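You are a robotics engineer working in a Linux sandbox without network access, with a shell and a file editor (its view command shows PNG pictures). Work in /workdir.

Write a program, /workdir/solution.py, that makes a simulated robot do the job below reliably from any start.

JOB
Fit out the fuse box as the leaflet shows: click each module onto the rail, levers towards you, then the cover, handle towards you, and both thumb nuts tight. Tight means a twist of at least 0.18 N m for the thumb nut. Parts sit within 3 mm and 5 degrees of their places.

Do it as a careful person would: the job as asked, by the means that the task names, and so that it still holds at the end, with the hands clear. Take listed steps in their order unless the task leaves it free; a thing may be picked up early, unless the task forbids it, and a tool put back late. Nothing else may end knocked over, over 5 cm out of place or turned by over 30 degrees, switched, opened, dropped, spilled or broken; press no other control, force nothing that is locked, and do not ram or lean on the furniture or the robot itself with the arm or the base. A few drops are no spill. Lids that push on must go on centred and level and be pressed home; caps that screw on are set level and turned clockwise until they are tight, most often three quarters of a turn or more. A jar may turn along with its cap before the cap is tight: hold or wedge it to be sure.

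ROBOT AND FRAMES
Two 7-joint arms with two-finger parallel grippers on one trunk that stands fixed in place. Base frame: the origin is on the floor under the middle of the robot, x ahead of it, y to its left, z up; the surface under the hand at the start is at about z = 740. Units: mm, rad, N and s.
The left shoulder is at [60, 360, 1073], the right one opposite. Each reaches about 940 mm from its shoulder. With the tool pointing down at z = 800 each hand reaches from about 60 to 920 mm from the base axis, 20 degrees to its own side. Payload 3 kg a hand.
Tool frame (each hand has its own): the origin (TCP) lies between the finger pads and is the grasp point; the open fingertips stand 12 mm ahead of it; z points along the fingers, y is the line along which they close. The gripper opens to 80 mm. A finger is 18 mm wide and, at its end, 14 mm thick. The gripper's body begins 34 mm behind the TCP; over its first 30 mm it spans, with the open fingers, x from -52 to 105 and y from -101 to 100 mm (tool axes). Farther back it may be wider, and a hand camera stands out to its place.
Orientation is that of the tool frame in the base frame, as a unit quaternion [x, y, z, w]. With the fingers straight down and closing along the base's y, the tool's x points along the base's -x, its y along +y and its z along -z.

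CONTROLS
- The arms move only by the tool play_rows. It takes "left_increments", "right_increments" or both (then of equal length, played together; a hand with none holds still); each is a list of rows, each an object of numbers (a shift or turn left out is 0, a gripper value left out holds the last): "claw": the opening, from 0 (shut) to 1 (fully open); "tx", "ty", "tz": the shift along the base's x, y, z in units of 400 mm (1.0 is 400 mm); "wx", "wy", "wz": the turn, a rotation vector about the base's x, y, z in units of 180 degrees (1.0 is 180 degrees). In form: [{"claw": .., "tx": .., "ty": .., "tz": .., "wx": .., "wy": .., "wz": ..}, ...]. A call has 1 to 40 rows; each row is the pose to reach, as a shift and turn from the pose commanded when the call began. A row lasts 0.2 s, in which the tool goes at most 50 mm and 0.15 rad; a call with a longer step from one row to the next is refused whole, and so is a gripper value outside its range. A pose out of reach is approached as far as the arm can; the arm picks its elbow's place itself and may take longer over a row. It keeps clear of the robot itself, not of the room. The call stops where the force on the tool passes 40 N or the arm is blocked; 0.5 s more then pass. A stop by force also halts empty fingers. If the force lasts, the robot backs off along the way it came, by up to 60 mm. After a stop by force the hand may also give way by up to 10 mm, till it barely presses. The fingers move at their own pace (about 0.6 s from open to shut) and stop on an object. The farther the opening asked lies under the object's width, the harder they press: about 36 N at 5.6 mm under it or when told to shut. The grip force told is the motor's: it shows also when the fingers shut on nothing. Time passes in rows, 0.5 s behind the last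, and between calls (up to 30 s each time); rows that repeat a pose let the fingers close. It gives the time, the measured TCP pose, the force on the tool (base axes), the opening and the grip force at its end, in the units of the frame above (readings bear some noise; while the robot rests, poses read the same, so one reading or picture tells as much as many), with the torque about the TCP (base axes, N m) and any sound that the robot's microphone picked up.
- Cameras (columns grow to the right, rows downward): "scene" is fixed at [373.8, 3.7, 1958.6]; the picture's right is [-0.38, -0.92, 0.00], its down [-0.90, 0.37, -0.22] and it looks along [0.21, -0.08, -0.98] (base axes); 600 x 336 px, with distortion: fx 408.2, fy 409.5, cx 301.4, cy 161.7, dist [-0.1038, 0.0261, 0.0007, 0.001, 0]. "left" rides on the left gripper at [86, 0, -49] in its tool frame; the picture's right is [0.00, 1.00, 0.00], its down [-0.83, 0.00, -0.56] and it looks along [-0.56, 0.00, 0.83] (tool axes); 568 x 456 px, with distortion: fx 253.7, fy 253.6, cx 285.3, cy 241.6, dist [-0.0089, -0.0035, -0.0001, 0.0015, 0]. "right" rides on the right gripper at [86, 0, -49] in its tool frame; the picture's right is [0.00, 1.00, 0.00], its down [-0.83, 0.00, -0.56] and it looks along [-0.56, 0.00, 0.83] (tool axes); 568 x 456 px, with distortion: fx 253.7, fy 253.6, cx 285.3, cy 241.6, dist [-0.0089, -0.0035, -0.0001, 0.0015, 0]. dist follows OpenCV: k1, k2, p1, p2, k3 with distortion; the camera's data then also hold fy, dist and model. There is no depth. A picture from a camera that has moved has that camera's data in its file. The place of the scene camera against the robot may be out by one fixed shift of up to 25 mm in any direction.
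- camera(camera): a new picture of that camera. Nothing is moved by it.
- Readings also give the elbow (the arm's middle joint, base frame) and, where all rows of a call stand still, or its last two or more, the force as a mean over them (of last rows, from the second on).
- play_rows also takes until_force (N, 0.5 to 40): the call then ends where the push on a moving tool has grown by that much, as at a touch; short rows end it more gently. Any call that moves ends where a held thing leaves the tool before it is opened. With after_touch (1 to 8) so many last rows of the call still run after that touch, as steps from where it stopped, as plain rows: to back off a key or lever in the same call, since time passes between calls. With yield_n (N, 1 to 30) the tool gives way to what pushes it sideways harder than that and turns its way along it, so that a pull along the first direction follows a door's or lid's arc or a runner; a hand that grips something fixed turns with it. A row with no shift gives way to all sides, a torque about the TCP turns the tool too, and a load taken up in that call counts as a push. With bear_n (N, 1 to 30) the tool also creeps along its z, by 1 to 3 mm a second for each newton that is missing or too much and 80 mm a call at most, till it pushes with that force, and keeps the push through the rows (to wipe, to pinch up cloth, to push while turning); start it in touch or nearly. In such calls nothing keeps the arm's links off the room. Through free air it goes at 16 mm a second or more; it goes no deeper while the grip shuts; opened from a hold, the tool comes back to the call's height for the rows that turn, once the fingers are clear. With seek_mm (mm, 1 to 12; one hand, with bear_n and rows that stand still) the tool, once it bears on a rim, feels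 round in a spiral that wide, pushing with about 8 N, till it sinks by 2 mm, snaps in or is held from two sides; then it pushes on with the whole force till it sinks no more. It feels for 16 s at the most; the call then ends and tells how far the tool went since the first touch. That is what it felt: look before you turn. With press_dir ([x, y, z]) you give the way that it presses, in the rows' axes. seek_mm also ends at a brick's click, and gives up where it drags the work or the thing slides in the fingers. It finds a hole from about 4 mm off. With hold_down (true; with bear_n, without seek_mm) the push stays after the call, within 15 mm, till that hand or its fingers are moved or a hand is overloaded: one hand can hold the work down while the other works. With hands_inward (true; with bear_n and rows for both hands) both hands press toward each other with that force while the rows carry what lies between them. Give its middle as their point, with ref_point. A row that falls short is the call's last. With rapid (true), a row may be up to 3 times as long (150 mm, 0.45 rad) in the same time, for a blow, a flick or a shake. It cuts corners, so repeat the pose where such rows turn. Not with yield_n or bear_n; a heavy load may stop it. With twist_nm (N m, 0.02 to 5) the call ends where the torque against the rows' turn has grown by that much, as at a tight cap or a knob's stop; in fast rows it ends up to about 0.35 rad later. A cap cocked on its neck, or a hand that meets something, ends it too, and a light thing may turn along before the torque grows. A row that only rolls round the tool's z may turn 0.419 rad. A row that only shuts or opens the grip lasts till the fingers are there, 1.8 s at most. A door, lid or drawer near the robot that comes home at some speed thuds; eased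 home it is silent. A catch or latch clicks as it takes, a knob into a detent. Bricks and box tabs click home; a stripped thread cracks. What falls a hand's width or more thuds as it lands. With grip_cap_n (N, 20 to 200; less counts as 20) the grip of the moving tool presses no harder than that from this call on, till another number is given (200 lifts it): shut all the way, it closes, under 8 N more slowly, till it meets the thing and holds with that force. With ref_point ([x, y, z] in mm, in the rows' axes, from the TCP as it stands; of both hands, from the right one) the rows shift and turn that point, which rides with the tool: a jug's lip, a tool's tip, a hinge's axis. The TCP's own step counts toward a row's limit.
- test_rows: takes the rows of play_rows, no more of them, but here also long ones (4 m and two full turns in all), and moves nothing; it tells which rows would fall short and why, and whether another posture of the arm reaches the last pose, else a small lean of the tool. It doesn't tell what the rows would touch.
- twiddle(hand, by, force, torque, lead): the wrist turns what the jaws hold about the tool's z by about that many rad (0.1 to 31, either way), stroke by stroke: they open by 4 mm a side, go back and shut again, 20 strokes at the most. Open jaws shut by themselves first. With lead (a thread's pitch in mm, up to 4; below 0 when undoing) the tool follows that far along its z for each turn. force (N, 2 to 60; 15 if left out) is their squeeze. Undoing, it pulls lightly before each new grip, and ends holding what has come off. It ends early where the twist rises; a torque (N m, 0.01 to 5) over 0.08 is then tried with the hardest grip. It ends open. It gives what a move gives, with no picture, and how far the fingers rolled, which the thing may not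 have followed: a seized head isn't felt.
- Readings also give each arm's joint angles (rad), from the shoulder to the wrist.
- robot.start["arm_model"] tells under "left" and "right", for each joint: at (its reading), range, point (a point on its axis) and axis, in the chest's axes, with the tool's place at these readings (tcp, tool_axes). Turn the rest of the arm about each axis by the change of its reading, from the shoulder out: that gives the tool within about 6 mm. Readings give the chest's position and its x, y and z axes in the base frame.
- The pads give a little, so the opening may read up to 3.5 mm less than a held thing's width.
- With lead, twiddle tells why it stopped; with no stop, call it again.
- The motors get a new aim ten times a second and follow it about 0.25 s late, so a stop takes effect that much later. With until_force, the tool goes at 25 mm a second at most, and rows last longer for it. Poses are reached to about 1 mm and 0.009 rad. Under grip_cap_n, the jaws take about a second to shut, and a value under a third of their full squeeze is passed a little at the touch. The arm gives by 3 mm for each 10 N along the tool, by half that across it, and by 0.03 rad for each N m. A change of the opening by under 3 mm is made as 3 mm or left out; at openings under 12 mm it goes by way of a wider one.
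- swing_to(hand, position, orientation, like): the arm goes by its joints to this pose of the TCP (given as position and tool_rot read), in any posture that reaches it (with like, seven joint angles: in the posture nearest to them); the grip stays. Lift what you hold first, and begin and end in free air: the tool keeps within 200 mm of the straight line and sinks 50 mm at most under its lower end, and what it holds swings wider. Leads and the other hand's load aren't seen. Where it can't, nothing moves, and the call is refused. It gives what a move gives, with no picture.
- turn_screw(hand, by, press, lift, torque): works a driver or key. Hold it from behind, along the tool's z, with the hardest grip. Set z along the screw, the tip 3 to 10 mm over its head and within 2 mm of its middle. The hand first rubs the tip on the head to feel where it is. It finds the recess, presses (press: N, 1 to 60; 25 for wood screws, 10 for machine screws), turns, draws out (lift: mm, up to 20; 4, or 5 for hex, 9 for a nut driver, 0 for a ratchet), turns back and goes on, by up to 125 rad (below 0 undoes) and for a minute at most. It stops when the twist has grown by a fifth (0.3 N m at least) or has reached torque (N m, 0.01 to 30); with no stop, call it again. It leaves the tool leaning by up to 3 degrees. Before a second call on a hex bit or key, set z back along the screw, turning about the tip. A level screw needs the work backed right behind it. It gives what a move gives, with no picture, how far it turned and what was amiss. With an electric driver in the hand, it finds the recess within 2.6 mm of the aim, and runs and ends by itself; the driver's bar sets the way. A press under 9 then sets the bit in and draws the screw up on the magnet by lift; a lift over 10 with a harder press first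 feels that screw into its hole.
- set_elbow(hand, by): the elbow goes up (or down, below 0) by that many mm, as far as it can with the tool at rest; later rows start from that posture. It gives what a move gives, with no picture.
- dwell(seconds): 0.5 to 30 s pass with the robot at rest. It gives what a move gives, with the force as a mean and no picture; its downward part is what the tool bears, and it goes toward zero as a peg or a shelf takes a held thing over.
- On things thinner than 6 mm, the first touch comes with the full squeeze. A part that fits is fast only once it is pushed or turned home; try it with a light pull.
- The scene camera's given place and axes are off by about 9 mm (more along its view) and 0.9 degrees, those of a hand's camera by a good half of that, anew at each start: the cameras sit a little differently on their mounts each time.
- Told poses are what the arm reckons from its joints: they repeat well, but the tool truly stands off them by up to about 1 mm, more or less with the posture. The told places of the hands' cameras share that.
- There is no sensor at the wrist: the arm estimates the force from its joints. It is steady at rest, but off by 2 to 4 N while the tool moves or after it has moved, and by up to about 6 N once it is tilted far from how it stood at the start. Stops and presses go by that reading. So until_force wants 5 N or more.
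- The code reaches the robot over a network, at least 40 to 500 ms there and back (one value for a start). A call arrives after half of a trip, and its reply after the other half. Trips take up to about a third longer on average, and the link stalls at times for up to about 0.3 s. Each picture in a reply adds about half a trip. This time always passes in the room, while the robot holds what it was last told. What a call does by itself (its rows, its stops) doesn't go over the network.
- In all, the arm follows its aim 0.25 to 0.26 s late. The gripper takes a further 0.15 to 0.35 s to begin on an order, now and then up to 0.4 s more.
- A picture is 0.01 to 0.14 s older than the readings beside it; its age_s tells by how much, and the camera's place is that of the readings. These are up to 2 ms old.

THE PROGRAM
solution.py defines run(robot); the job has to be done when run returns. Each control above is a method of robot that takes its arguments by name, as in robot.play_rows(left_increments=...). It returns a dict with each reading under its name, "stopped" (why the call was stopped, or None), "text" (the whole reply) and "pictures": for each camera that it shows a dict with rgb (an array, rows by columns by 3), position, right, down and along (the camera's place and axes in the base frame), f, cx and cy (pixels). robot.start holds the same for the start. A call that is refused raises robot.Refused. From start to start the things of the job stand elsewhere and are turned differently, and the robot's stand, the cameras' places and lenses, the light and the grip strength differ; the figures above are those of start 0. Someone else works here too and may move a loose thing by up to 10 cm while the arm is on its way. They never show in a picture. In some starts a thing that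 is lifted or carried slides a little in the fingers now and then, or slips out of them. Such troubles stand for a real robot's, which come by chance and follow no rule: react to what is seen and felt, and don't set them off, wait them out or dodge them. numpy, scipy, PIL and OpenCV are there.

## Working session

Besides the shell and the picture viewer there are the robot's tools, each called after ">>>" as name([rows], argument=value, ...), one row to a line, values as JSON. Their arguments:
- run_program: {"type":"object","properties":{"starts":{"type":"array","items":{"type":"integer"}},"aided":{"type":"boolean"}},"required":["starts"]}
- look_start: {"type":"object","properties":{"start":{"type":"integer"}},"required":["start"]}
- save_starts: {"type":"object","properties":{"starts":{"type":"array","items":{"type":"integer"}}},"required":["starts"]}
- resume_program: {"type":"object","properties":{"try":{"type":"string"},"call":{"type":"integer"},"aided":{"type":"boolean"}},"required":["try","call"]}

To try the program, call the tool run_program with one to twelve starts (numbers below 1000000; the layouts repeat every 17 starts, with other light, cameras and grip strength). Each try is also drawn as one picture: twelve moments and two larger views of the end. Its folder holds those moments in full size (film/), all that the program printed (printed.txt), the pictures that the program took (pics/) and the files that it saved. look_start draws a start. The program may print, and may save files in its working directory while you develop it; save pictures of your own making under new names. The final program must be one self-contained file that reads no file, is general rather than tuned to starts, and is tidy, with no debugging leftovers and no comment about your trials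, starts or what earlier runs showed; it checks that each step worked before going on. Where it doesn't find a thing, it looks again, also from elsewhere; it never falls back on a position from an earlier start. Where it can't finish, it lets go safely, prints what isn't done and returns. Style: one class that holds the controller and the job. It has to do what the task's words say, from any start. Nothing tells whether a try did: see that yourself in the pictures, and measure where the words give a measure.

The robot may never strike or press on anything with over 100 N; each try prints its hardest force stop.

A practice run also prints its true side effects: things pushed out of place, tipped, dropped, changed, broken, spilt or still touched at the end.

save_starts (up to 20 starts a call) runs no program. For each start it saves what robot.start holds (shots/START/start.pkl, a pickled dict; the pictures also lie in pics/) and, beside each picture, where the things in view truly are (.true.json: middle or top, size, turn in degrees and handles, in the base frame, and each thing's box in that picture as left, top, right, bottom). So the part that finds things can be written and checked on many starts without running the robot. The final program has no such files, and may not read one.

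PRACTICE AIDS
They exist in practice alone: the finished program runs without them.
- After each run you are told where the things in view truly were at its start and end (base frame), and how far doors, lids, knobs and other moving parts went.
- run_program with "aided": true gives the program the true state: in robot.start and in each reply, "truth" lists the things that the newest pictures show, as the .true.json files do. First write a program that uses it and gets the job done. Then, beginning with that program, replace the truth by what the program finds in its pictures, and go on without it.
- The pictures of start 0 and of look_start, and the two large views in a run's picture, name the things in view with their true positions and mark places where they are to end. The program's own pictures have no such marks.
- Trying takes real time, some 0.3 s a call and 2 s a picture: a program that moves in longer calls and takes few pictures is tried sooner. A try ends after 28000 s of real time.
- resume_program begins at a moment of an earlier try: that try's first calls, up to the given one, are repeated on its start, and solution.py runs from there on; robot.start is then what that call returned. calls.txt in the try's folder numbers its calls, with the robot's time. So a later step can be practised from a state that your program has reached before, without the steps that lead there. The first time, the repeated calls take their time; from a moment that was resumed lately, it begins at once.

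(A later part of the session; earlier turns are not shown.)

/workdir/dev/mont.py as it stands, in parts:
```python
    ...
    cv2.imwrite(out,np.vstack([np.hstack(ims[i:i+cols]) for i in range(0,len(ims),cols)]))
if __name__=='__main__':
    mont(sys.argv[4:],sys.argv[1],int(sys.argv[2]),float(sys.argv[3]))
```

View /tmp/a.png

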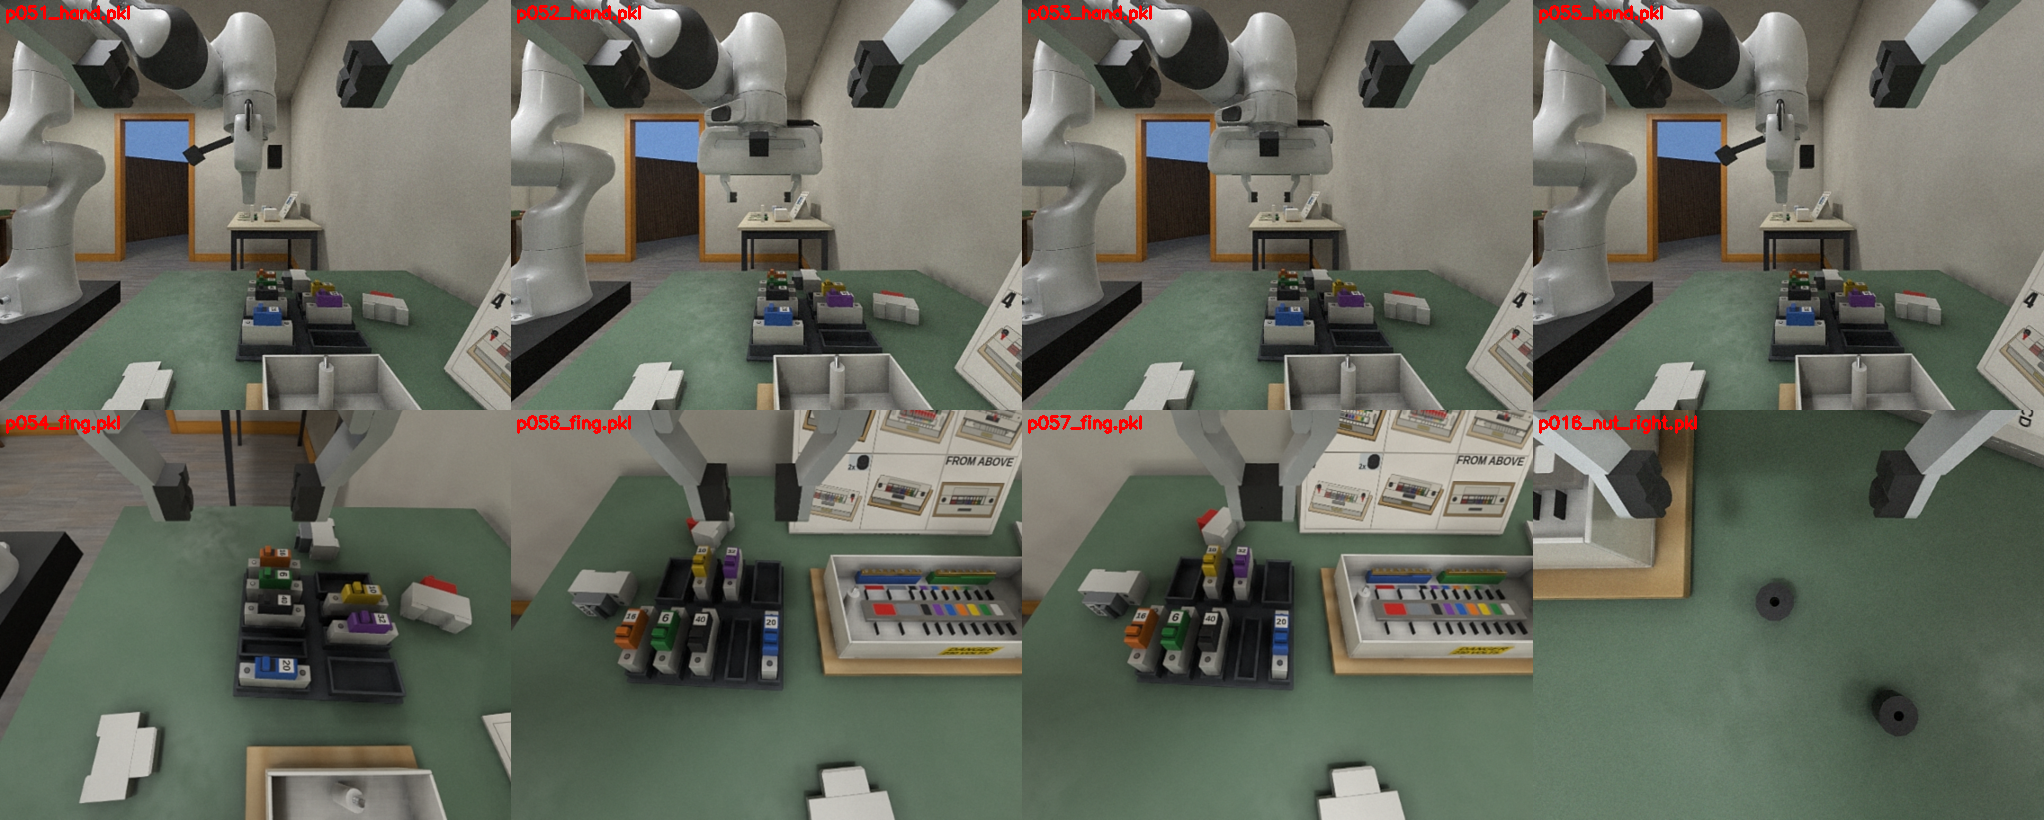

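View /tmp/b.png

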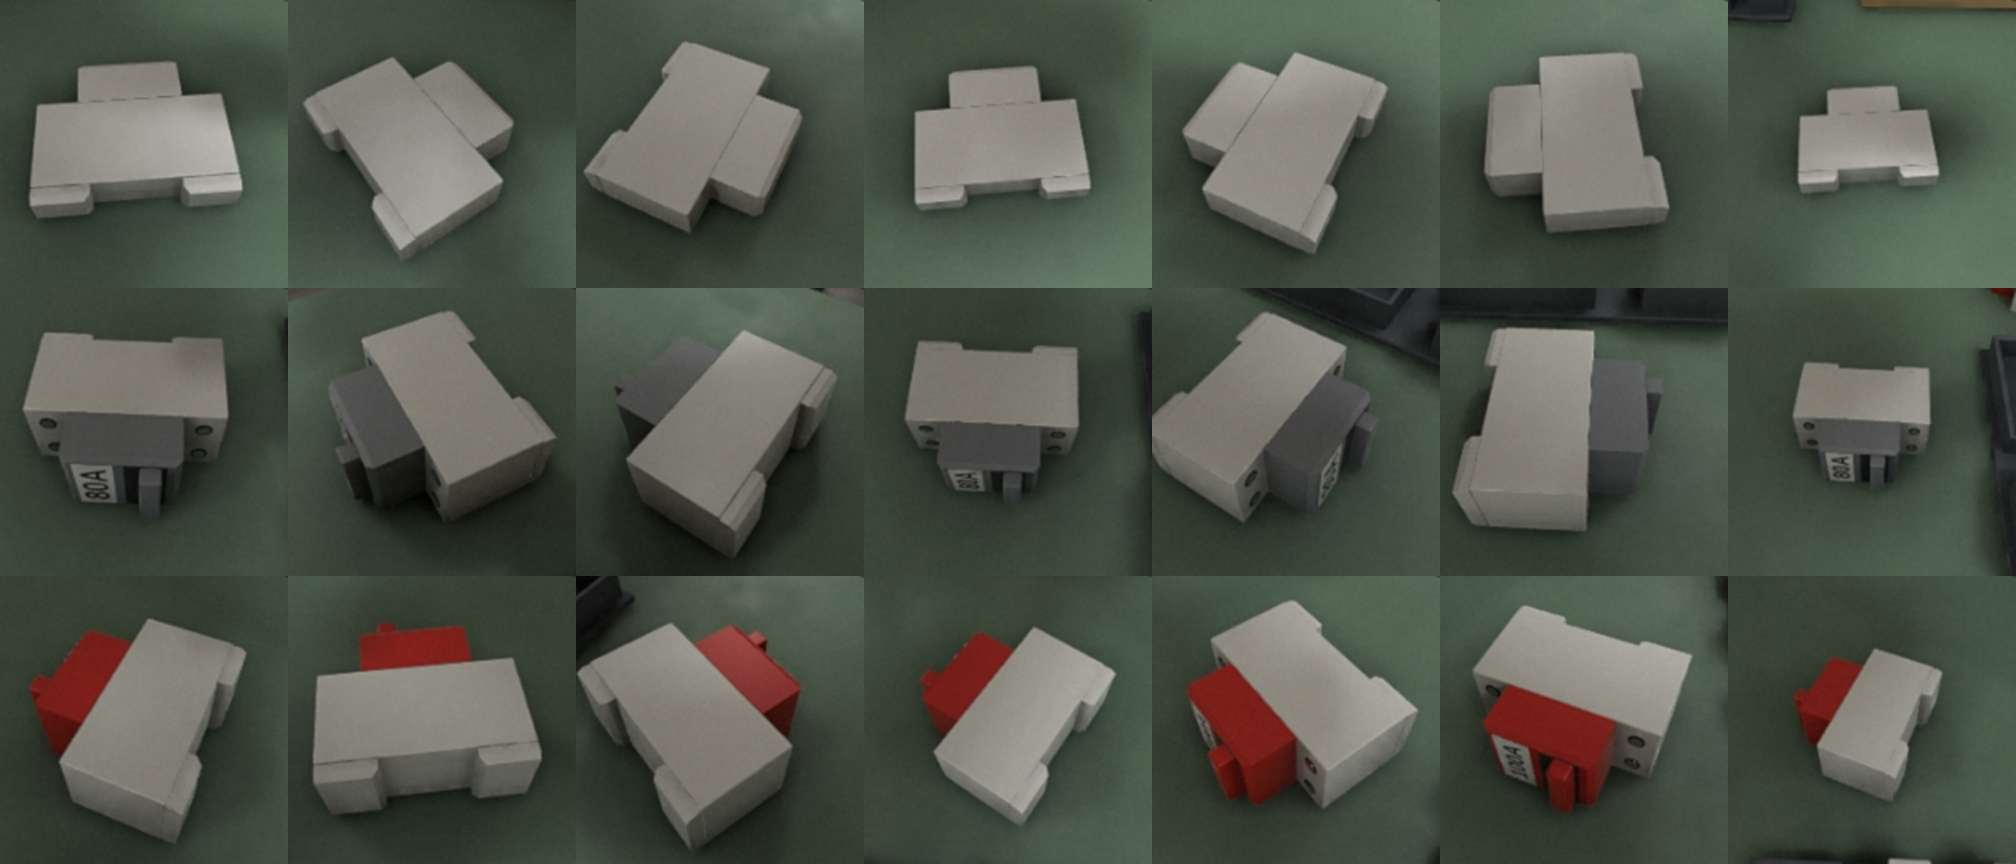

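```bash
cd /workdir; cat > dev/geo.py <<'E'
import pickle,glob,cv2,numpy as np
from scipy.spatial.transform import Rotation as Rot
from scipy.optimize import least_squares
np.set_printoptions(precision=2,suppress=True,linewidth=200)
def load(f):
    d=pickle.load(open(f,'rb')); d['file']=f
    d['hand']='left' if np.linalg.norm(d['position']-d['state']['left_position'])<130 else 'right'
    return d
NOMR=Rot.from_rotvec(np.radians([-26.79,-26.80,87.08])).as_matrix()
def campose(d,delta=np.zeros(6),src='cam'):
    C=np.c_[d['right'],d['down'],d['along']]; C=Rot.from_matrix(C).as_matrix(); p=d['position']
    if src=='tool':
        p=np.array(d['state'][d['hand']+'_position'])+C@NOMR.T@[86,0,-49]
    return p+C@delta[:3], C@Rot.from_rotvec(delta[3:6]/100).as_matrix()
def proj(d,P,delta=np.zeros(6),src='cam'):
    p,C=campose(d,delta,src); q=(np.asarray(P,float)-p)@C
    x,y=q[...,0]/q[...,2],q[...,1]/q[...,2]; k1,k2,p1,p2,k3=d['dist']; r=x*x+y*y
    g=1+k1*r+k2*r*r
    s=1+(delta[6]/100 if len(delta)>6 else 0)
    return np.stack([s*d['f']*(x*g+2*p1*x*y+p2*(r+2*x*x))+d['cx'],s*d['fy']*(y*g+p1*(r+2*y*y)+2*p2*x*y)+d['cy']],-1)
def ortho(d,o,ex,ey,w,h,res=0.25,delta=np.zeros(6),src='cam'):
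    u,v=np.meshgrid(np.arange(-w/2,w/2,res),np.arange(-h/2,h/2,res))
    P=np.array(o)+u[...,None]*ex+v[...,None]*ey
    m=proj(d,P,delta,src).astype(np.float32)
    return cv2.remap(d['rgb'][:,:,::-1].copy(),m[...,0],m[...,1],cv2.INTER_CUBIC)
E
cat > dev/ba1.py <<'E'
from geo import *
import sys
run=sys.argv[1]
D=[load(f) for f in sorted(glob.glob(f'{run}/*case*.pkl'))]
c=np.array([t for t in D[0]['truth'] if t['name']=='fuse box case'][0]['centre'])
ys=np.array([81,45,18,0,-18,-36,-54,-72,-90])-9.
ys=np.array([0,0,0,0,0,0,0.])
# hue of red purple blue orange yellow green
H={'red':0,'purple':137,'blue':108,'orange':12,'yellow':25,'green':65}
Y={'red':81,'purple':0,'blue':-18,'orange':-36,'yellow':-54,'green':-72}
obs=[]
for i,d in enumerate(D):
    hsv=cv2.cvtColor(d['rgb'],cv2.COLOR_RGB2HSV).astype(int)
    for j,(n,h) in enumerate(H.items()):
        P=np.array([c[0],c[1]+Y[n],762]); uv=proj(d,P)
        dh=np.abs((hsv[...,0]-h+90)%180-90)
        m=((dh<(7 if n in('red','orange','yellow') else 15))&(hsv[...,1]>90)).astype(np.uint8)
        k,lab,st,cen=cv2.connectedComponentsWithStats(m)
        cand=[(np.linalg.norm(cen[a]-uv),a) for a in range(1,k) if st[a,4]>100]
        if not cand: continue
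        e,a=min(cand)
        if e>20: continue
        # chroma weighted centroid on the plane
        mm=cv2.dilate((lab==a).astype(np.uint8),np.ones((3,3)))>0
        ch=(d['rgb'].max(2).astype(float)-d['rgb'].min(2)); w=np.clip((ch-0.2*np.median(ch[lab==a]))/(0.6*np.median(ch[lab==a])),0,1)*mm
        yy,xx=np.mgrid[:456,:568]
        obs.append((i,j,(w*xx).sum()/w.sum(),(w*yy).sum()/w.sum()))
obs=np.array(obs); print(len(obs))
for src in ('cam','tool'):
  for nf in (6,7):
    def res(x):
        P=x[:18].reshape(6,3); dl={'right':x[18:18+nf],'left':x[18+nf:]}
        return np.concatenate([proj(D[int(i)],P[int(j)],dl[D[int(i)]['hand']],src)-[u,v] for i,j,u,v in obs])
    x0=np.r_[np.array([[c[0],c[1]+Y[n],762] for n in H]).ravel(),np.zeros(2*nf)]
    s=least_squares(res,x0,loss='soft_l1',f_scale=0.5)
    print(src,'rms',np.sqrt(np.mean(s.fun**2))); print((s.x[:18].reshape(6,3)-[c[0],c[1],740]).T); print(s.x[18:].reshape(2,-1))
    r=s.fun.reshape(-1,2)
    if nf==6:
        for i in range(len(D)): print('  ',D[i]['hand'],r[obs[:,0]==i].mean(0),r[obs[:,0]==i].std(0), (obs[:,0]==i).sum())
E
cd dev; python3 ba1.py ../runs/004_start7
```

```text
88
cam rms 0.22136306708289316
[[  2.52   1.09   0.85   0.51   0.35   0.05]
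 [ 82.54   0.91 -17.11 -35.17 -53.18 -71.2 ]
 [ 24.49  24.61  24.41  24.51  23.98  23.91]]
[[-5.56 -0.04  9.97 -0.65 -0.66  2.15]
 [-7.31 -4.13 -4.37  0.32  0.61  1.85]]
   right [-0.12  0.18] [0.06 0.08] 6
   right [-0.11 -0.04] [0.14 0.06] 6
   right [-0.03 -0.41] [0.05 0.05] 6
   right [0.09 0.28] [0.09 0.23] 6
   right [-0.08  0.11] [0.05 0.19] 6
   right [-0.01  0.19] [0.11 0.14] 6
   right [0.01 0.03] [0.06 0.09] 6
   right [-0.16 -0.21] [0.19 0.17] 6
   right [ 0.43 -0.12] [0.06 0.11] 6
   right [ 0.07 -0.03] [0.06 0.12] 6
   left [ 0.02 -0.05] [0.13 0.17] 6
   left [-0.19 -0.12] [0.17 0.13] 6
   left [-0.12  0.06] [0.22 0.33] 5
   left [0.17 0.19] [0.03 0.16] 5
   left [ 0.11 -0.08] [0.11 0.33] 6
cam rms 0.21596013311954745
[[  2.43   1.09   0.86   0.54   0.38   0.07]
 [ 82.63   0.89 -17.16 -35.26 -53.29 -71.32]
 [ 24.58  24.58  24.38  24.5   24.    23.95]]
[[-5.59 -0.11 11.03 -0.68 -0.65  2.09 -0.67]
 [-7.67 -3.92 -1.06  0.42  0.74  1.79 -1.33]]
tool rms 0.1801843859287711
[[  1.25   0.8    0.77   0.65   0.69   0.55]
 [ 81.8    1.47 -16.27 -34.06 -51.78 -69.5 ]
 [ 25.45  25.84  25.69  25.86  25.43  25.54]]
[[-5.29 -0.83 13.24 -1.   -0.67  0.88]
 [-7.42 -2.7  -2.18  0.38  0.8   0.53]]
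   right [-0.13  0.03] [0.14 0.05] 6
   right [-0.09 -0.02] [0.16 0.09] 6
   right [ 0.12 -0.16] [0.09 0.05] 6
   right [ 0.09 -0.04] [0.07 0.21] 6
   right [-0.07  0.1 ] [0.03 0.04] 6
   right [-0.05  0.4 ] [0.04 0.1 ] 6
   right [-0.04  0.03] [0.07 0.14] 6
   right [-0.11 -0.27] [0.12 0.14] 6
   right [ 0.22 -0.01] [0.04 0.12] 6
   right [ 0.07 -0.01] [0.16 0.09] 6
   left [ 0.15 -0.04] [0.06 0.12] 6
   left [-0.06  0.13] [0.15 0.16] 6
   left [-0.19  0.01] [0.22 0.15] 5
   left [-0.01 -0.07] [0.02 0.12] 5
   left [ 0.06 -0.09] [0.13 0.27] 6
tool rms 0.17323912009358625
[[  1.32   0.8    0.77   0.65   0.7    0.58]
 [ 81.66   1.49 -16.2  -33.94 -51.63 -69.32]
 [ 25.26  25.84  25.7   25.86  25.4   25.44]]
[[-5.24 -0.74 11.47 -0.94 -0.68  0.88  1.12]
 [-7.36 -2.8  -3.71  0.33  0.77  0.56  0.73]]
```

```bash
cd /workdir/dev; cat > o1.py <<'E'
from geo import *
D=[load(f) for f in sorted(glob.glob('../runs/004_start7/*case*.pkl'))]
dl=np.array([-5.4,-0.5,11,-0.8,-0.67,1.2])
def grid(im,w,h,res,step=10):
    for u in range(-int(w/2)//step*step,int(w/2)+1,step):
        x=int((u+w/2)/res); cv2.line(im,(x,0),(x,8),(0,0,255),1)
        if u%20==0: cv2.putText(im,str(u),(x-12,22),0,0.4,(0,0,255),1)
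    for v in range(-int(h/2)//step*step,int(h/2)+1,step):
        y=int((v+h/2)/res); cv2.line(im,(0,y),(8,y),(0,0,255),1); cv2.putText(im,str(v),(10,y+4),0,0.4,(0,0,255),1)
    return im
if __name__=='__main__':
    out=[]
    for k,z in ((1,764),(1,755),(1,804)):
        out.append(grid(ortho(D[k],[639.5,-63,z],np.array([0,-1,0]),np.array([-1,0,0]),380,200,0.3,dl),380,200,0.3))
    cv2.imwrite('/tmp/a.png',np.vstack(out))
    out=[]
    for k in (3,7,5,2):
        out.append(cv2.resize(cv2.rotate(D[k]['rgb'][100:330,100:470,::-1].copy(),cv2.ROTATE_180),None,fx=2.7,fy=2.7,interpolation=cv2.INTER_CUBIC))
    cv2.imwrite('/tmp/b.png',np.vstack([np.hstack(out[:2]),np.hstack(out[2:])]))
E
python3 o1.py
```

```text
(no output)
```

View /tmp/a.png

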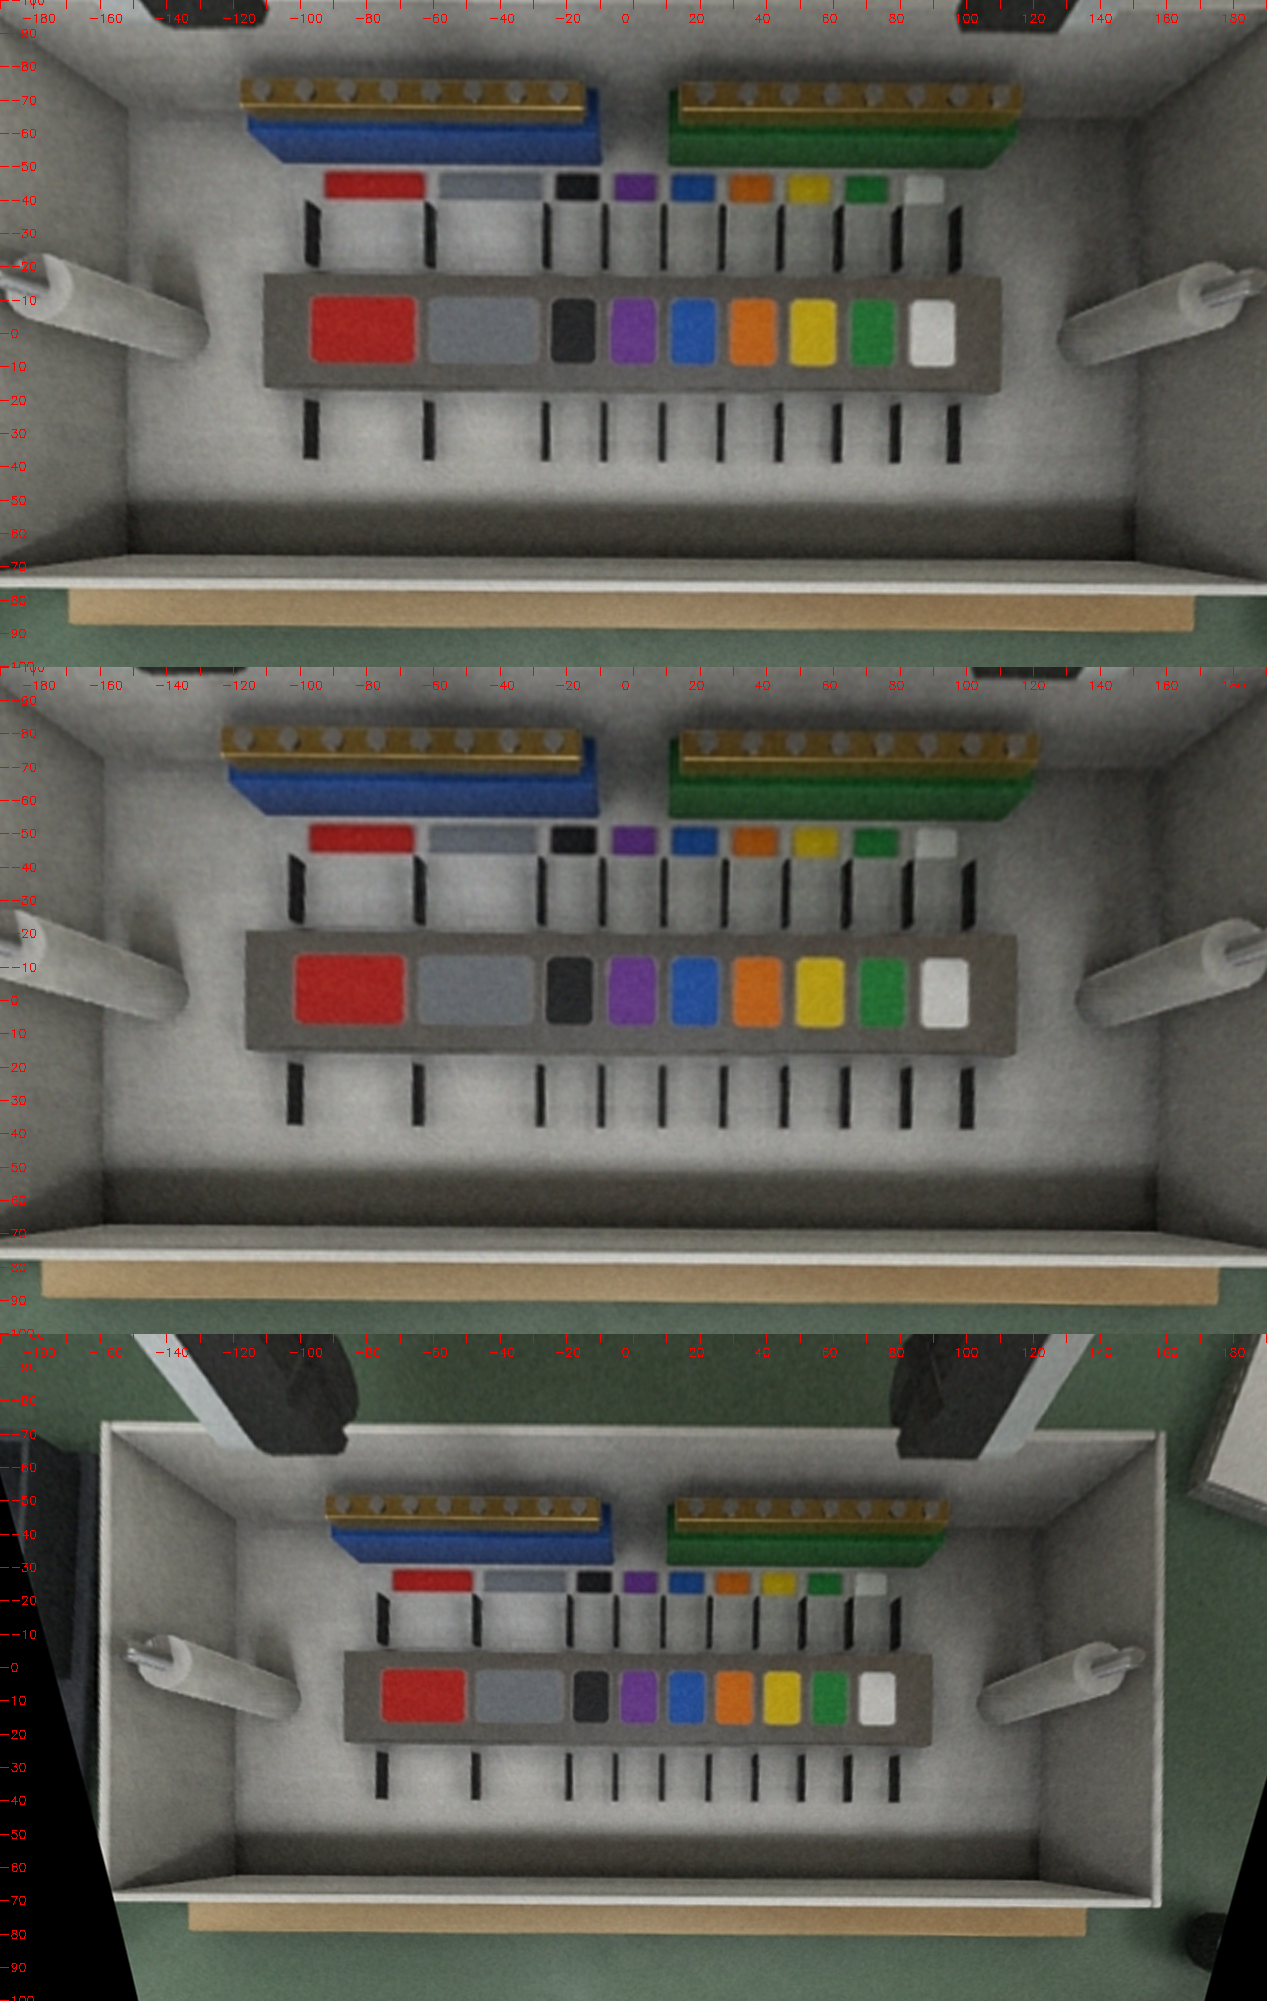

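View /tmp/b.png

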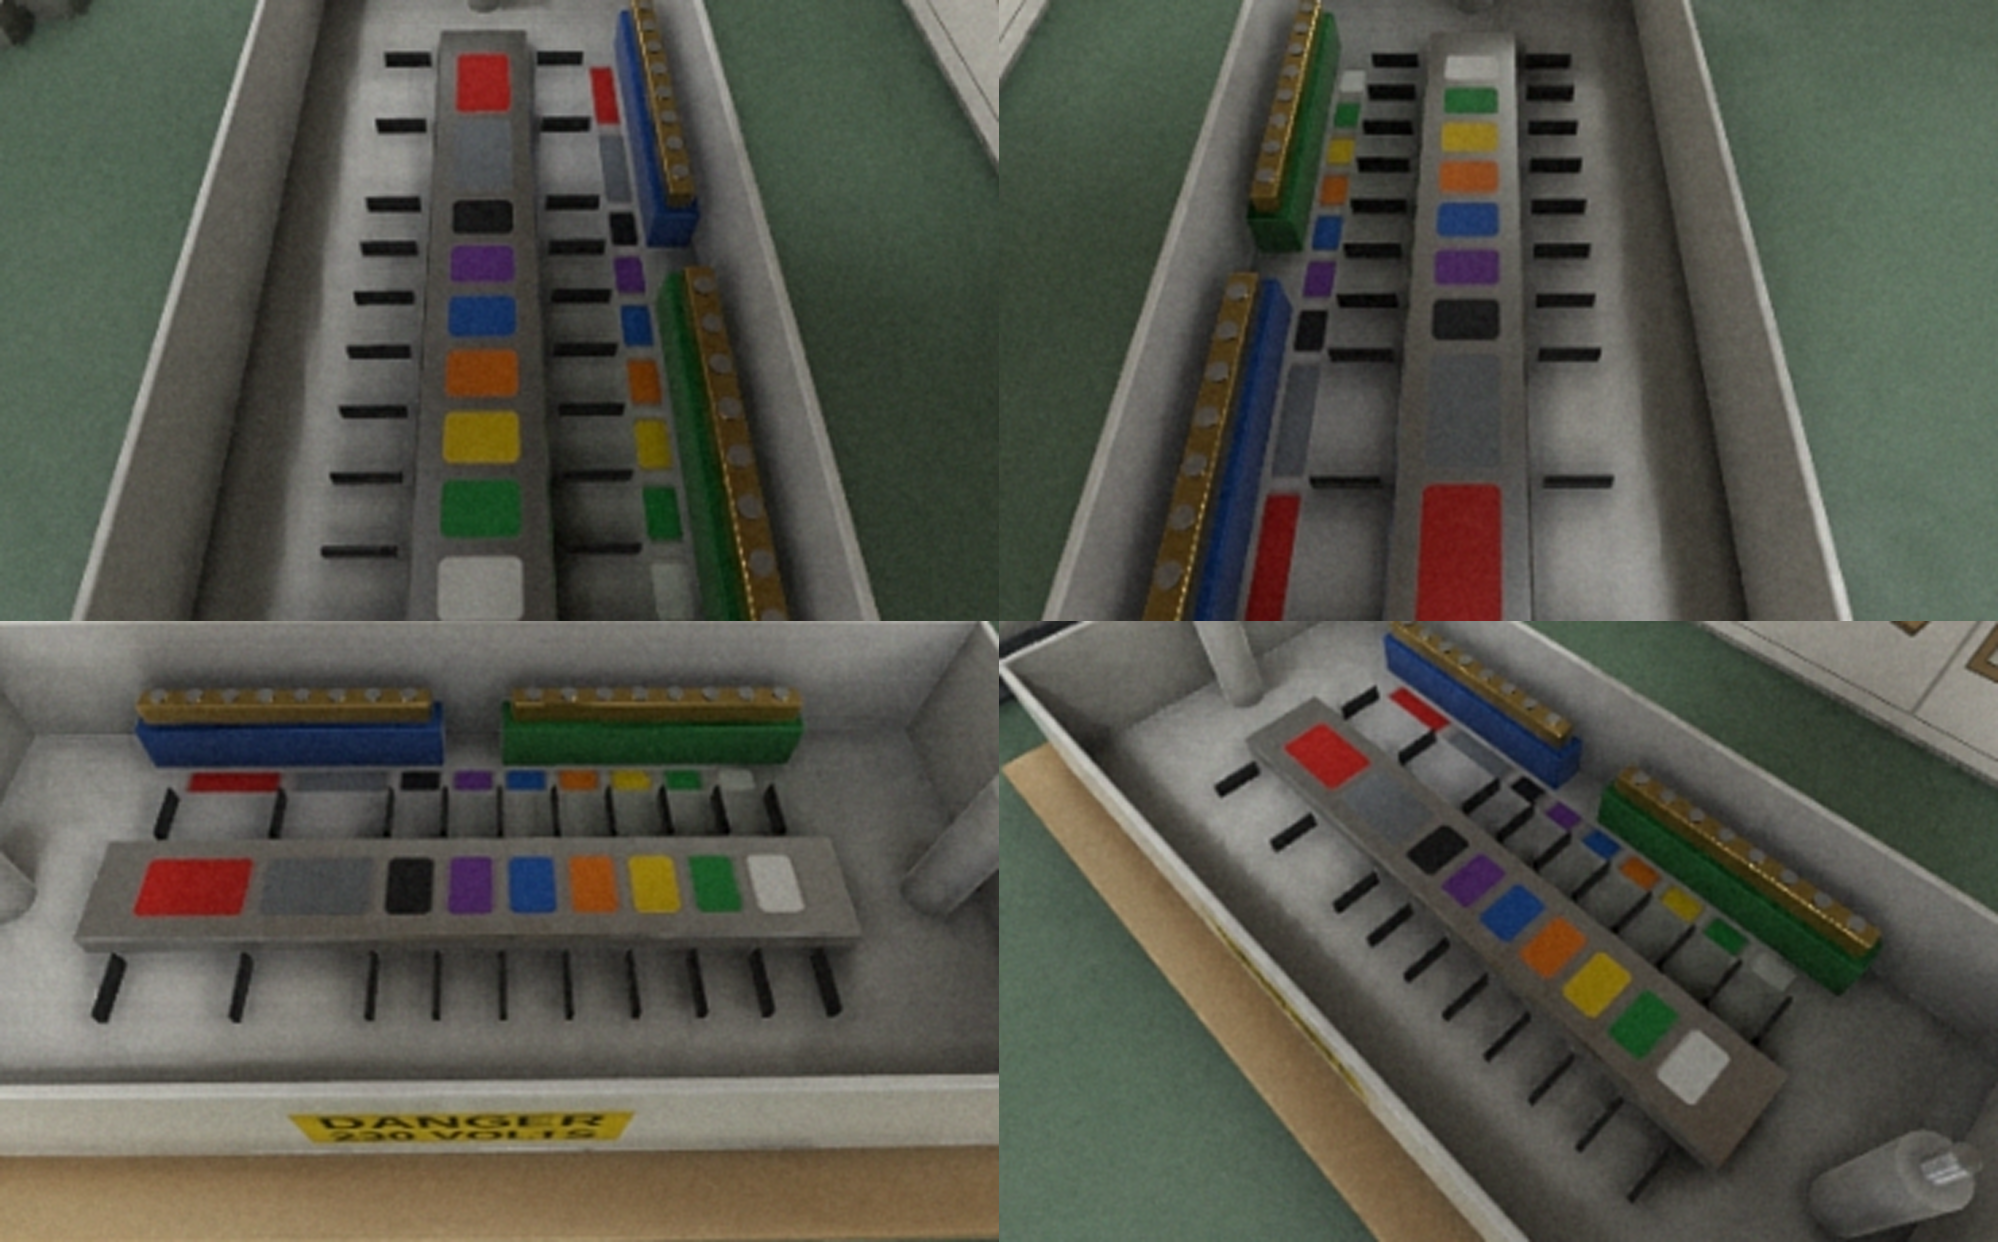

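```bash
cd /workdir/dev; cat > meas.py <<'E'
from geo import *
from scipy.ndimage import map_coordinates, gaussian_filter
# parts: (kind, lo, hi, colour)
def box(x0,x1,y0,y1,z0,z1,c): return ('b',np.array([x0,y0,z0],float),np.array([x1,y1,z1],float),c)
def cyl(x,y,r,z0,z1,c): return ('c',np.array([x-r,y-r,z0],float),np.array([x+r,y+r,z1],float),c)
def samples(parts,step=3,skip=()):
    I,F,T=[],[],[]
    for i,(k,lo,hi,c) in enumerate(parts):
        if i in skip: continue
        s=hi-lo
        if k=='b':
            for a in range(3):
                if s[a]<4: continue
                n=max(2,int((s[a]-3)/step)); ts=np.linspace(1.8/s[a],1-1.8/s[a],n)
                b,c2=(a+1)%3,(a+2)%3
                for u in ((0,1) if s[b]>.3 else (1,)):
                    for v in ((0,1) if s[c2]>.3 else (1,)):
                        for t in ts:
                            f=np.zeros(3); f[a]=t; f[b]=u; f[c2]=v; I.append(i);F.append(f);T.append(np.eye(3)[a])
        else:
            for z in ((0,1) if s[2]>.3 else (1,)):
                for t in np.linspace(0,2*np.pi,max(12,int(np.pi*s[0]/step)),endpoint=False):
                    I.append(i);F.append([.5+.5*np.cos(t),.5+.5*np.sin(t),z]);T.append([-np.sin(t),np.cos(t),0])
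    return np.array(I),np.array(F),np.array(T)
def pts(parts,I,F):
    lo=np.array([p[1] for p in parts]); hi=np.array([p[2] for p in parts]); return lo[I]+F*(hi-lo)[I]
def cast(parts,o,D):
    best=np.full(len(D),np.inf); idx=np.full(len(D),-1); face=np.full(len(D),-1)
    D=np.where(np.abs(D)<1e-9,1e-9,D)
    for i,(k,lo,hi,c) in enumerate(parts):
        a=(lo-o)/D; b=(hi-o)/D; tn=np.minimum(a,b); tf=np.maximum(a,b)
        if k=='c':
            q=o[:2]-(lo+hi)[:2]/2; r=(hi[0]-lo[0])/2; A=(D[:,:2]**2).sum(1); B=D[:,:2]@q; disc=B*B-A*(q@q-r*r)
            sq=np.sqrt(np.maximum(disc,0)); tn[:,0]=tn[:,1]=np.where(disc>0,(-B-sq)/A,np.inf); tf[:,0]=tf[:,1]=(-B+sq)/A
        t=tn.max(1); m=(t<=tf.min(1))&(t>0)&(t<best)
        best[m]=t[m]; idx[m]=i; face[m]=tn.argmax(1)[m]
    return best,idx,face
def fingers(w):
    out=[]
    for s in (1,-1):
        out.append(box(-12,12,*sorted([s*(w/2-3),s*(w/2+18)]),-12,15,'f')); out.append(box(-14,14,*sorted([s*(w/2-3),s*(w/2+29)]),-45,-8,'f'))
    out.append(box(-25,25,-105,105,-100,-34,'f'))
    return out
def measure(d,parts,pose,dl,I,F,T,rng=5,src='cam',sig=1.0,others=()):
    R,t=pose; Pl=pts(parts,I,F); P=Pl@R.T+t; cp,C=campose(d,dl,src)
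    uv=proj(d,P,dl,src); tg=proj(d,P+0.5*T@R.T,dl,src)-uv; ln=np.linalg.norm(tg,axis=1); tg/=ln[:,None]+1e-9; n=np.c_[-tg[:,1],tg[:,0]]
    z=(P-cp)@C[:,2]; ok=(z>30)&(uv[:,0]>8)&(uv[:,0]<560)&(uv[:,1]>8)&(uv[:,1]<448)&(ln>0.1*254/z)
    o=R.T@(cp-t); D=Pl-o
    ok&=cast(parts,o,D)[0]>1-0.8/np.linalg.norm(D,axis=1)
    h=d['hand']; Rt=Rot.from_quat(d['state'][h+'_tool_rot']).as_matrix(); pt=np.array(d['state'][h+'_position'])
    ok&=cast(fingers(d['state'][h+'_grip_width']),Rt.T@(cp-pt),(P-cp)@Rt)[0]>1
    for op,(Ro,to) in others: ok&=cast(op,Ro.T@(cp-to),(P-cp)@Ro)[0]>1
    N3=(n@C[:,:2].T)@R*(z/254)[:,None]
    cols=np.array([hash(p[3])%9973 for p in parts]+[-1])
    S=[]
    for k in (-2.2,-0.4,0.4,2.2):
        tt,ii,ff=cast(parts,o,D+k*N3); S.append(cols[ii]*4+ff)
    ok&=(S[1]!=S[2])&(S[0]==S[1])&(S[2]==S[3])
    if 'sm' not in d: d['sm']=gaussian_filter(d['rgb'].astype(np.float32),(0.6,0.6,0))
    k=np.flatnonzero(ok); s=np.arange(-rng-1,rng+1.01,0.25)
    prof=0
    for e in (-1,0,1):
        q=uv[k,None]+s[None,:,None]*n[k,None]+e*tg[k,None]
        prof=prof+np.stack([map_coordinates(d['sm'][...,c],[q[...,1],q[...,0]],order=1) for c in range(3)],-1)/3
    g=np.linalg.norm(prof[:,8:]-prof[:,:-8],axis=2)/2; s=s[4:-4]
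    pk=(g[:,1:-1]>=g[:,:-2])&(g[:,1:-1]>g[:,2:]); sc=pk*np.minimum(g[:,1:-1],25)*np.exp(-0.5*(s[1:-1]/(rng*0.7))**2)
    j=sc.argmax(1)+1; a=np.arange(len(k)); den=g[a,j-1]-2*g[a,j]+g[a,j+1]
    off=s[j]+0.25*0.5*(g[a,j-1]-g[a,j+1])/np.minimum(den,-1e-6)
    good=(sc.max(1)>0)&(g[a,j]>5)
    return k[good],(uv[k]+off[:,None]*n[k])[good],n[k][good],np.minimum(g[a,j],20)[good]/20,uv[k]
def fit(D,build,par,free,dl,freecam=True,src='cam',rngs=(6,4,3,2,2),skip=(),step=3,prior=None,verbose=True,others=(),nf=6):
    par=dict(par); dl={h:np.r_[v,np.zeros(nf-len(v))] for h,v in dl.items()}
    def pose(p): return Rot.from_euler('ZYX',[p['yaw'],p.get('pitch',0),p.get('roll',0)],degrees=True).as_matrix(),np.array([p['x'],p['y'],p['z']])
    I,F,T=samples(build(par),step,skip)
    for it,rng in enumerate(rngs):
        M=[measure(d,build(par),pose(par),dl[d['hand']],I,F,T,rng,src,others=others) for d in D]
        fr=free if it>0 else [f for f in free if f in('x','y','z','yaw')]
        def un(x):
            p=dict(par); p.update(zip(fr,x)); e=dl
            if freecam: e={'right':x[len(fr):len(fr)+nf],'left':x[len(fr)+nf:]}
            return p,e
        def parts_res(x):
            p,e=un(x); R,t=pose(p); P=pts(build(p),I,F)@R.T+t
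            return [((proj(d,P[k],e[d['hand']],src)-m)*n).sum(1)*w for d,(k,m,n,w,_) in zip(D,M)]
        x0=np.array([par[f] for f in fr],float)
        if freecam: x0=np.r_[x0,dl['right'],dl['left']]
        s=least_squares(lambda x:np.r_[np.concatenate(parts_res(x)),(x-x0)*0.05],x0,loss='cauchy',f_scale=rng/5,max_nfev=12)
        par,dl=un(s.x)
    rr=parts_res(s.x)
    if verbose:
        print({k:round(float(par[k]),2) for k in free}); print({h:v for h,v in dl.items()}); print('mad',np.array([1.48*np.median(np.abs(r)) if len(r) else 0 for r in rr]),'cost',s.cost/len(s.fun))
    return par,dl,M
def overlay(d,M,scale=3,crop=None):
    im=cv2.resize(d['rgb'][:,:,::-1].copy(),None,fx=scale,fy=scale,interpolation=cv2.INTER_CUBIC)
    for u in M[4]: cv2.circle(im,tuple(int(x) for x in np.round((u+.5)*scale-.5)),1,(0,0,255),-1)
    if crop is not None:
        c=((M[4].min(0)+M[4].max(0))/2*scale).astype(int); im=cv2.getRectSubPix(im,crop,(float(c[0]),float(c[1])))
    return cv2.rotate(im,cv2.ROTATE_180)
E
cat > m_case.py <<'E'
from meas import *
import sys
SL=[(81,2),(45,2),(18,1),(0,1),(-18,1),(-36,1),(-54,1),(-72,1),(-90,1)]
def build(p):
    o=[box(-92,92,-180,180,0,p['bz'],'wood')]
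    X,Y,t,H,f=p['X'],p['Y'],p['t'],p['H'],p['f']
    o+=[box(-X,-X+t,-Y,Y,p['bz'],H,'w'),box(X-t,X,-Y,Y,p['bz'],H,'w'),box(-X,X,-Y,-Y+t,p['bz'],H,'w'),box(-X,X,Y-t,Y,p['bz'],H,'w'),box(-X,X,-Y,Y,p['bz'],f,'w')]
    o+=[box(-p['rw'],p['rw'],-p['rl'],p['rl'],f,p['rz'],'rail')]
    k=p['pitch_']/18
    for i,(y,w) in enumerate(SL):
        hw=w*9*k-p['gap']; o.append(box(-p['mw'],p['mw'],y*k-hw,y*k+hw,p['rz'],p['rz']+.05,str(i)))
    for i,(y,w) in enumerate(SL):
        hw=w*9*k-p['gap2']; o.append(box(p['s0'],p['s1'],y*k-hw,y*k+hw,f,f+.05,str(i)))
    for s in (1,-1):
        o+=[cyl(0,s*p['py'],p['pr'],f,p['pz'],'w'),cyl(0,s*p['py'],p['sr'],p['pz'],p['sz'],'st')]
        o+=[box(p['t0'],p['t1'],*sorted([s*p['ty0'],s*p['ty1']]),f,p['tz'],'t%d'%s),box(p['u0'],p['u1'],*sorted([s*p['uy0'],s*p['uy1']]),p['tz'],p['uz'],'brass')]
    for y in [99,63,27,9,-9,-27,-45,-63,-81,-99]:
        for s in (1,-1): o.append(box(*sorted([s*p['r0'],s*p['r1']]),y*k-p['rt'],y*k+p['rt'],f,p['rh'],'k'))
    return o
par=dict(x=639.5,y=-63,z=740,yaw=0,bz=12,X=72,Y=160,t=2.5,H=64,f=15,rw=17.5,rl=111,rz=24.5,pitch_=18,gap=2,mw=10,gap2=2,s0=43,s1=52,py=140,pr=7,pz=64,sr=2.5,sz=79,t0=54,t1=66,ty0=10,ty1=110,tz=28,u0=56,u1=64,uy0=13,uy1=107,uz=34,r0=21,r1=39,rt=.6,rh=20)
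if __name__=='__main__':
    D=[load(f) for f in sorted(glob.glob('../runs/004_start7/*case*.pkl'))]
    dl={'right':np.array([-5.4,-0.5,11,-0.8,-0.67,1.2]),'left':np.array([-7.4,-3,-3,.3,.7,1])}
    for src in ('tool','cam'):
        p,e,M=fit(D,build,par,list(par),dl,src=src,step=5)
        pickle.dump((p,e),open(f'/tmp/case_{src}.pkl','wb'))
    cv2.imwrite('/tmp/a.png',np.vstack([overlay(D[k],M[k],4,(1800,1000)) for k in (1,2)]))
E
time python3 m_case.py
```

```text
{'x': 639.79, 'y': -62.47, 'z': 748.74, 'yaw': -0.13, 'bz': 4.9, 'X': 71.93, 'Y': 160.03, 't': 2.73, 'H': 56.92, 'f': 9.27, 'rw': 17.11, 'rl': 111.07, 'rz': 16.58, 'pitch_': 18.03, 'gap': 2.48, 'mw': 9.7, 'gap2': 2.49, 's0': 42.41, 's1': 50.97, 'py': 140.14, 'pr': 7.94, 'pz': 57.33, 'sr': 2.5, 'sz': 69.91, 't0': 53.72, 't1': 66.98, 'ty0': 10.23, 'ty1': 109.93, 'tz': 27.15, 'u0': 54.38, 'u1': 59.3, 'uy0': 13.12, 'uy1': 106.92, 'uz': 30.27, 'r0': 21.17, 'r1': 38.84, 'rt': 1.0, 'rh': 13.95}
{'right': array([-4.98, -0.45,  9.9 , -0.75, -0.85,  0.57]), 'left': array([-6.19, -3.48, -5.36,  0.35,  0.34,  0.07])}
mad [0.3  0.38 0.36 0.31 0.36 0.35 0.21 0.41 0.52 0.31 0.49 0.24 0.55 0.34 0.5 ] cost 0.04223552601433494
{'x': 639.97, 'y': -62.98, 'z': 744.54, 'yaw': -0.26, 'bz': 8.73, 'X': 72.07, 'Y': 160.23, 't': 2.78, 'H': 60.34, 'f': 12.2, 'rw': 17.23, 'rl': 111.44, 'rz': 19.71, 'pitch_': 18.09, 'gap': 2.51, 'mw': 9.72, 'gap2': 2.47, 's0': 42.7, 's1': 51.24, 'py': 140.55, 'pr': 7.95, 'pz': 60.39, 'sr': 2.42, 'sz': 73.25, 't0': 53.95, 't1': 66.02, 'ty0': 10.32, 'ty1': 110.3, 'tz': 27.94, 'u0': 54.8, 'u1': 59.89, 'uy0': 13.04, 'uy1': 107.58, 'uz': 33.54, 'r0': 21.19, 'r1': 38.92, 'rt': 1.11, 'rh': 4.76}
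{'right': array([-4.87, -0.35,  9.51, -0.73, -0.91,  0.79]), 'left': array([-6.84, -5.44, -4.26,  0.23,  0.26,  0.27])}
mad [0.3  0.43 0.3  0.31 0.34 0.32 0.28 0.47 0.68 0.32 0.39 0.34 0.53 0.51 0.51] cost 0.0464913092756735
real	0m35.831s
user	0m48.900s
sys	0m0.356s
```

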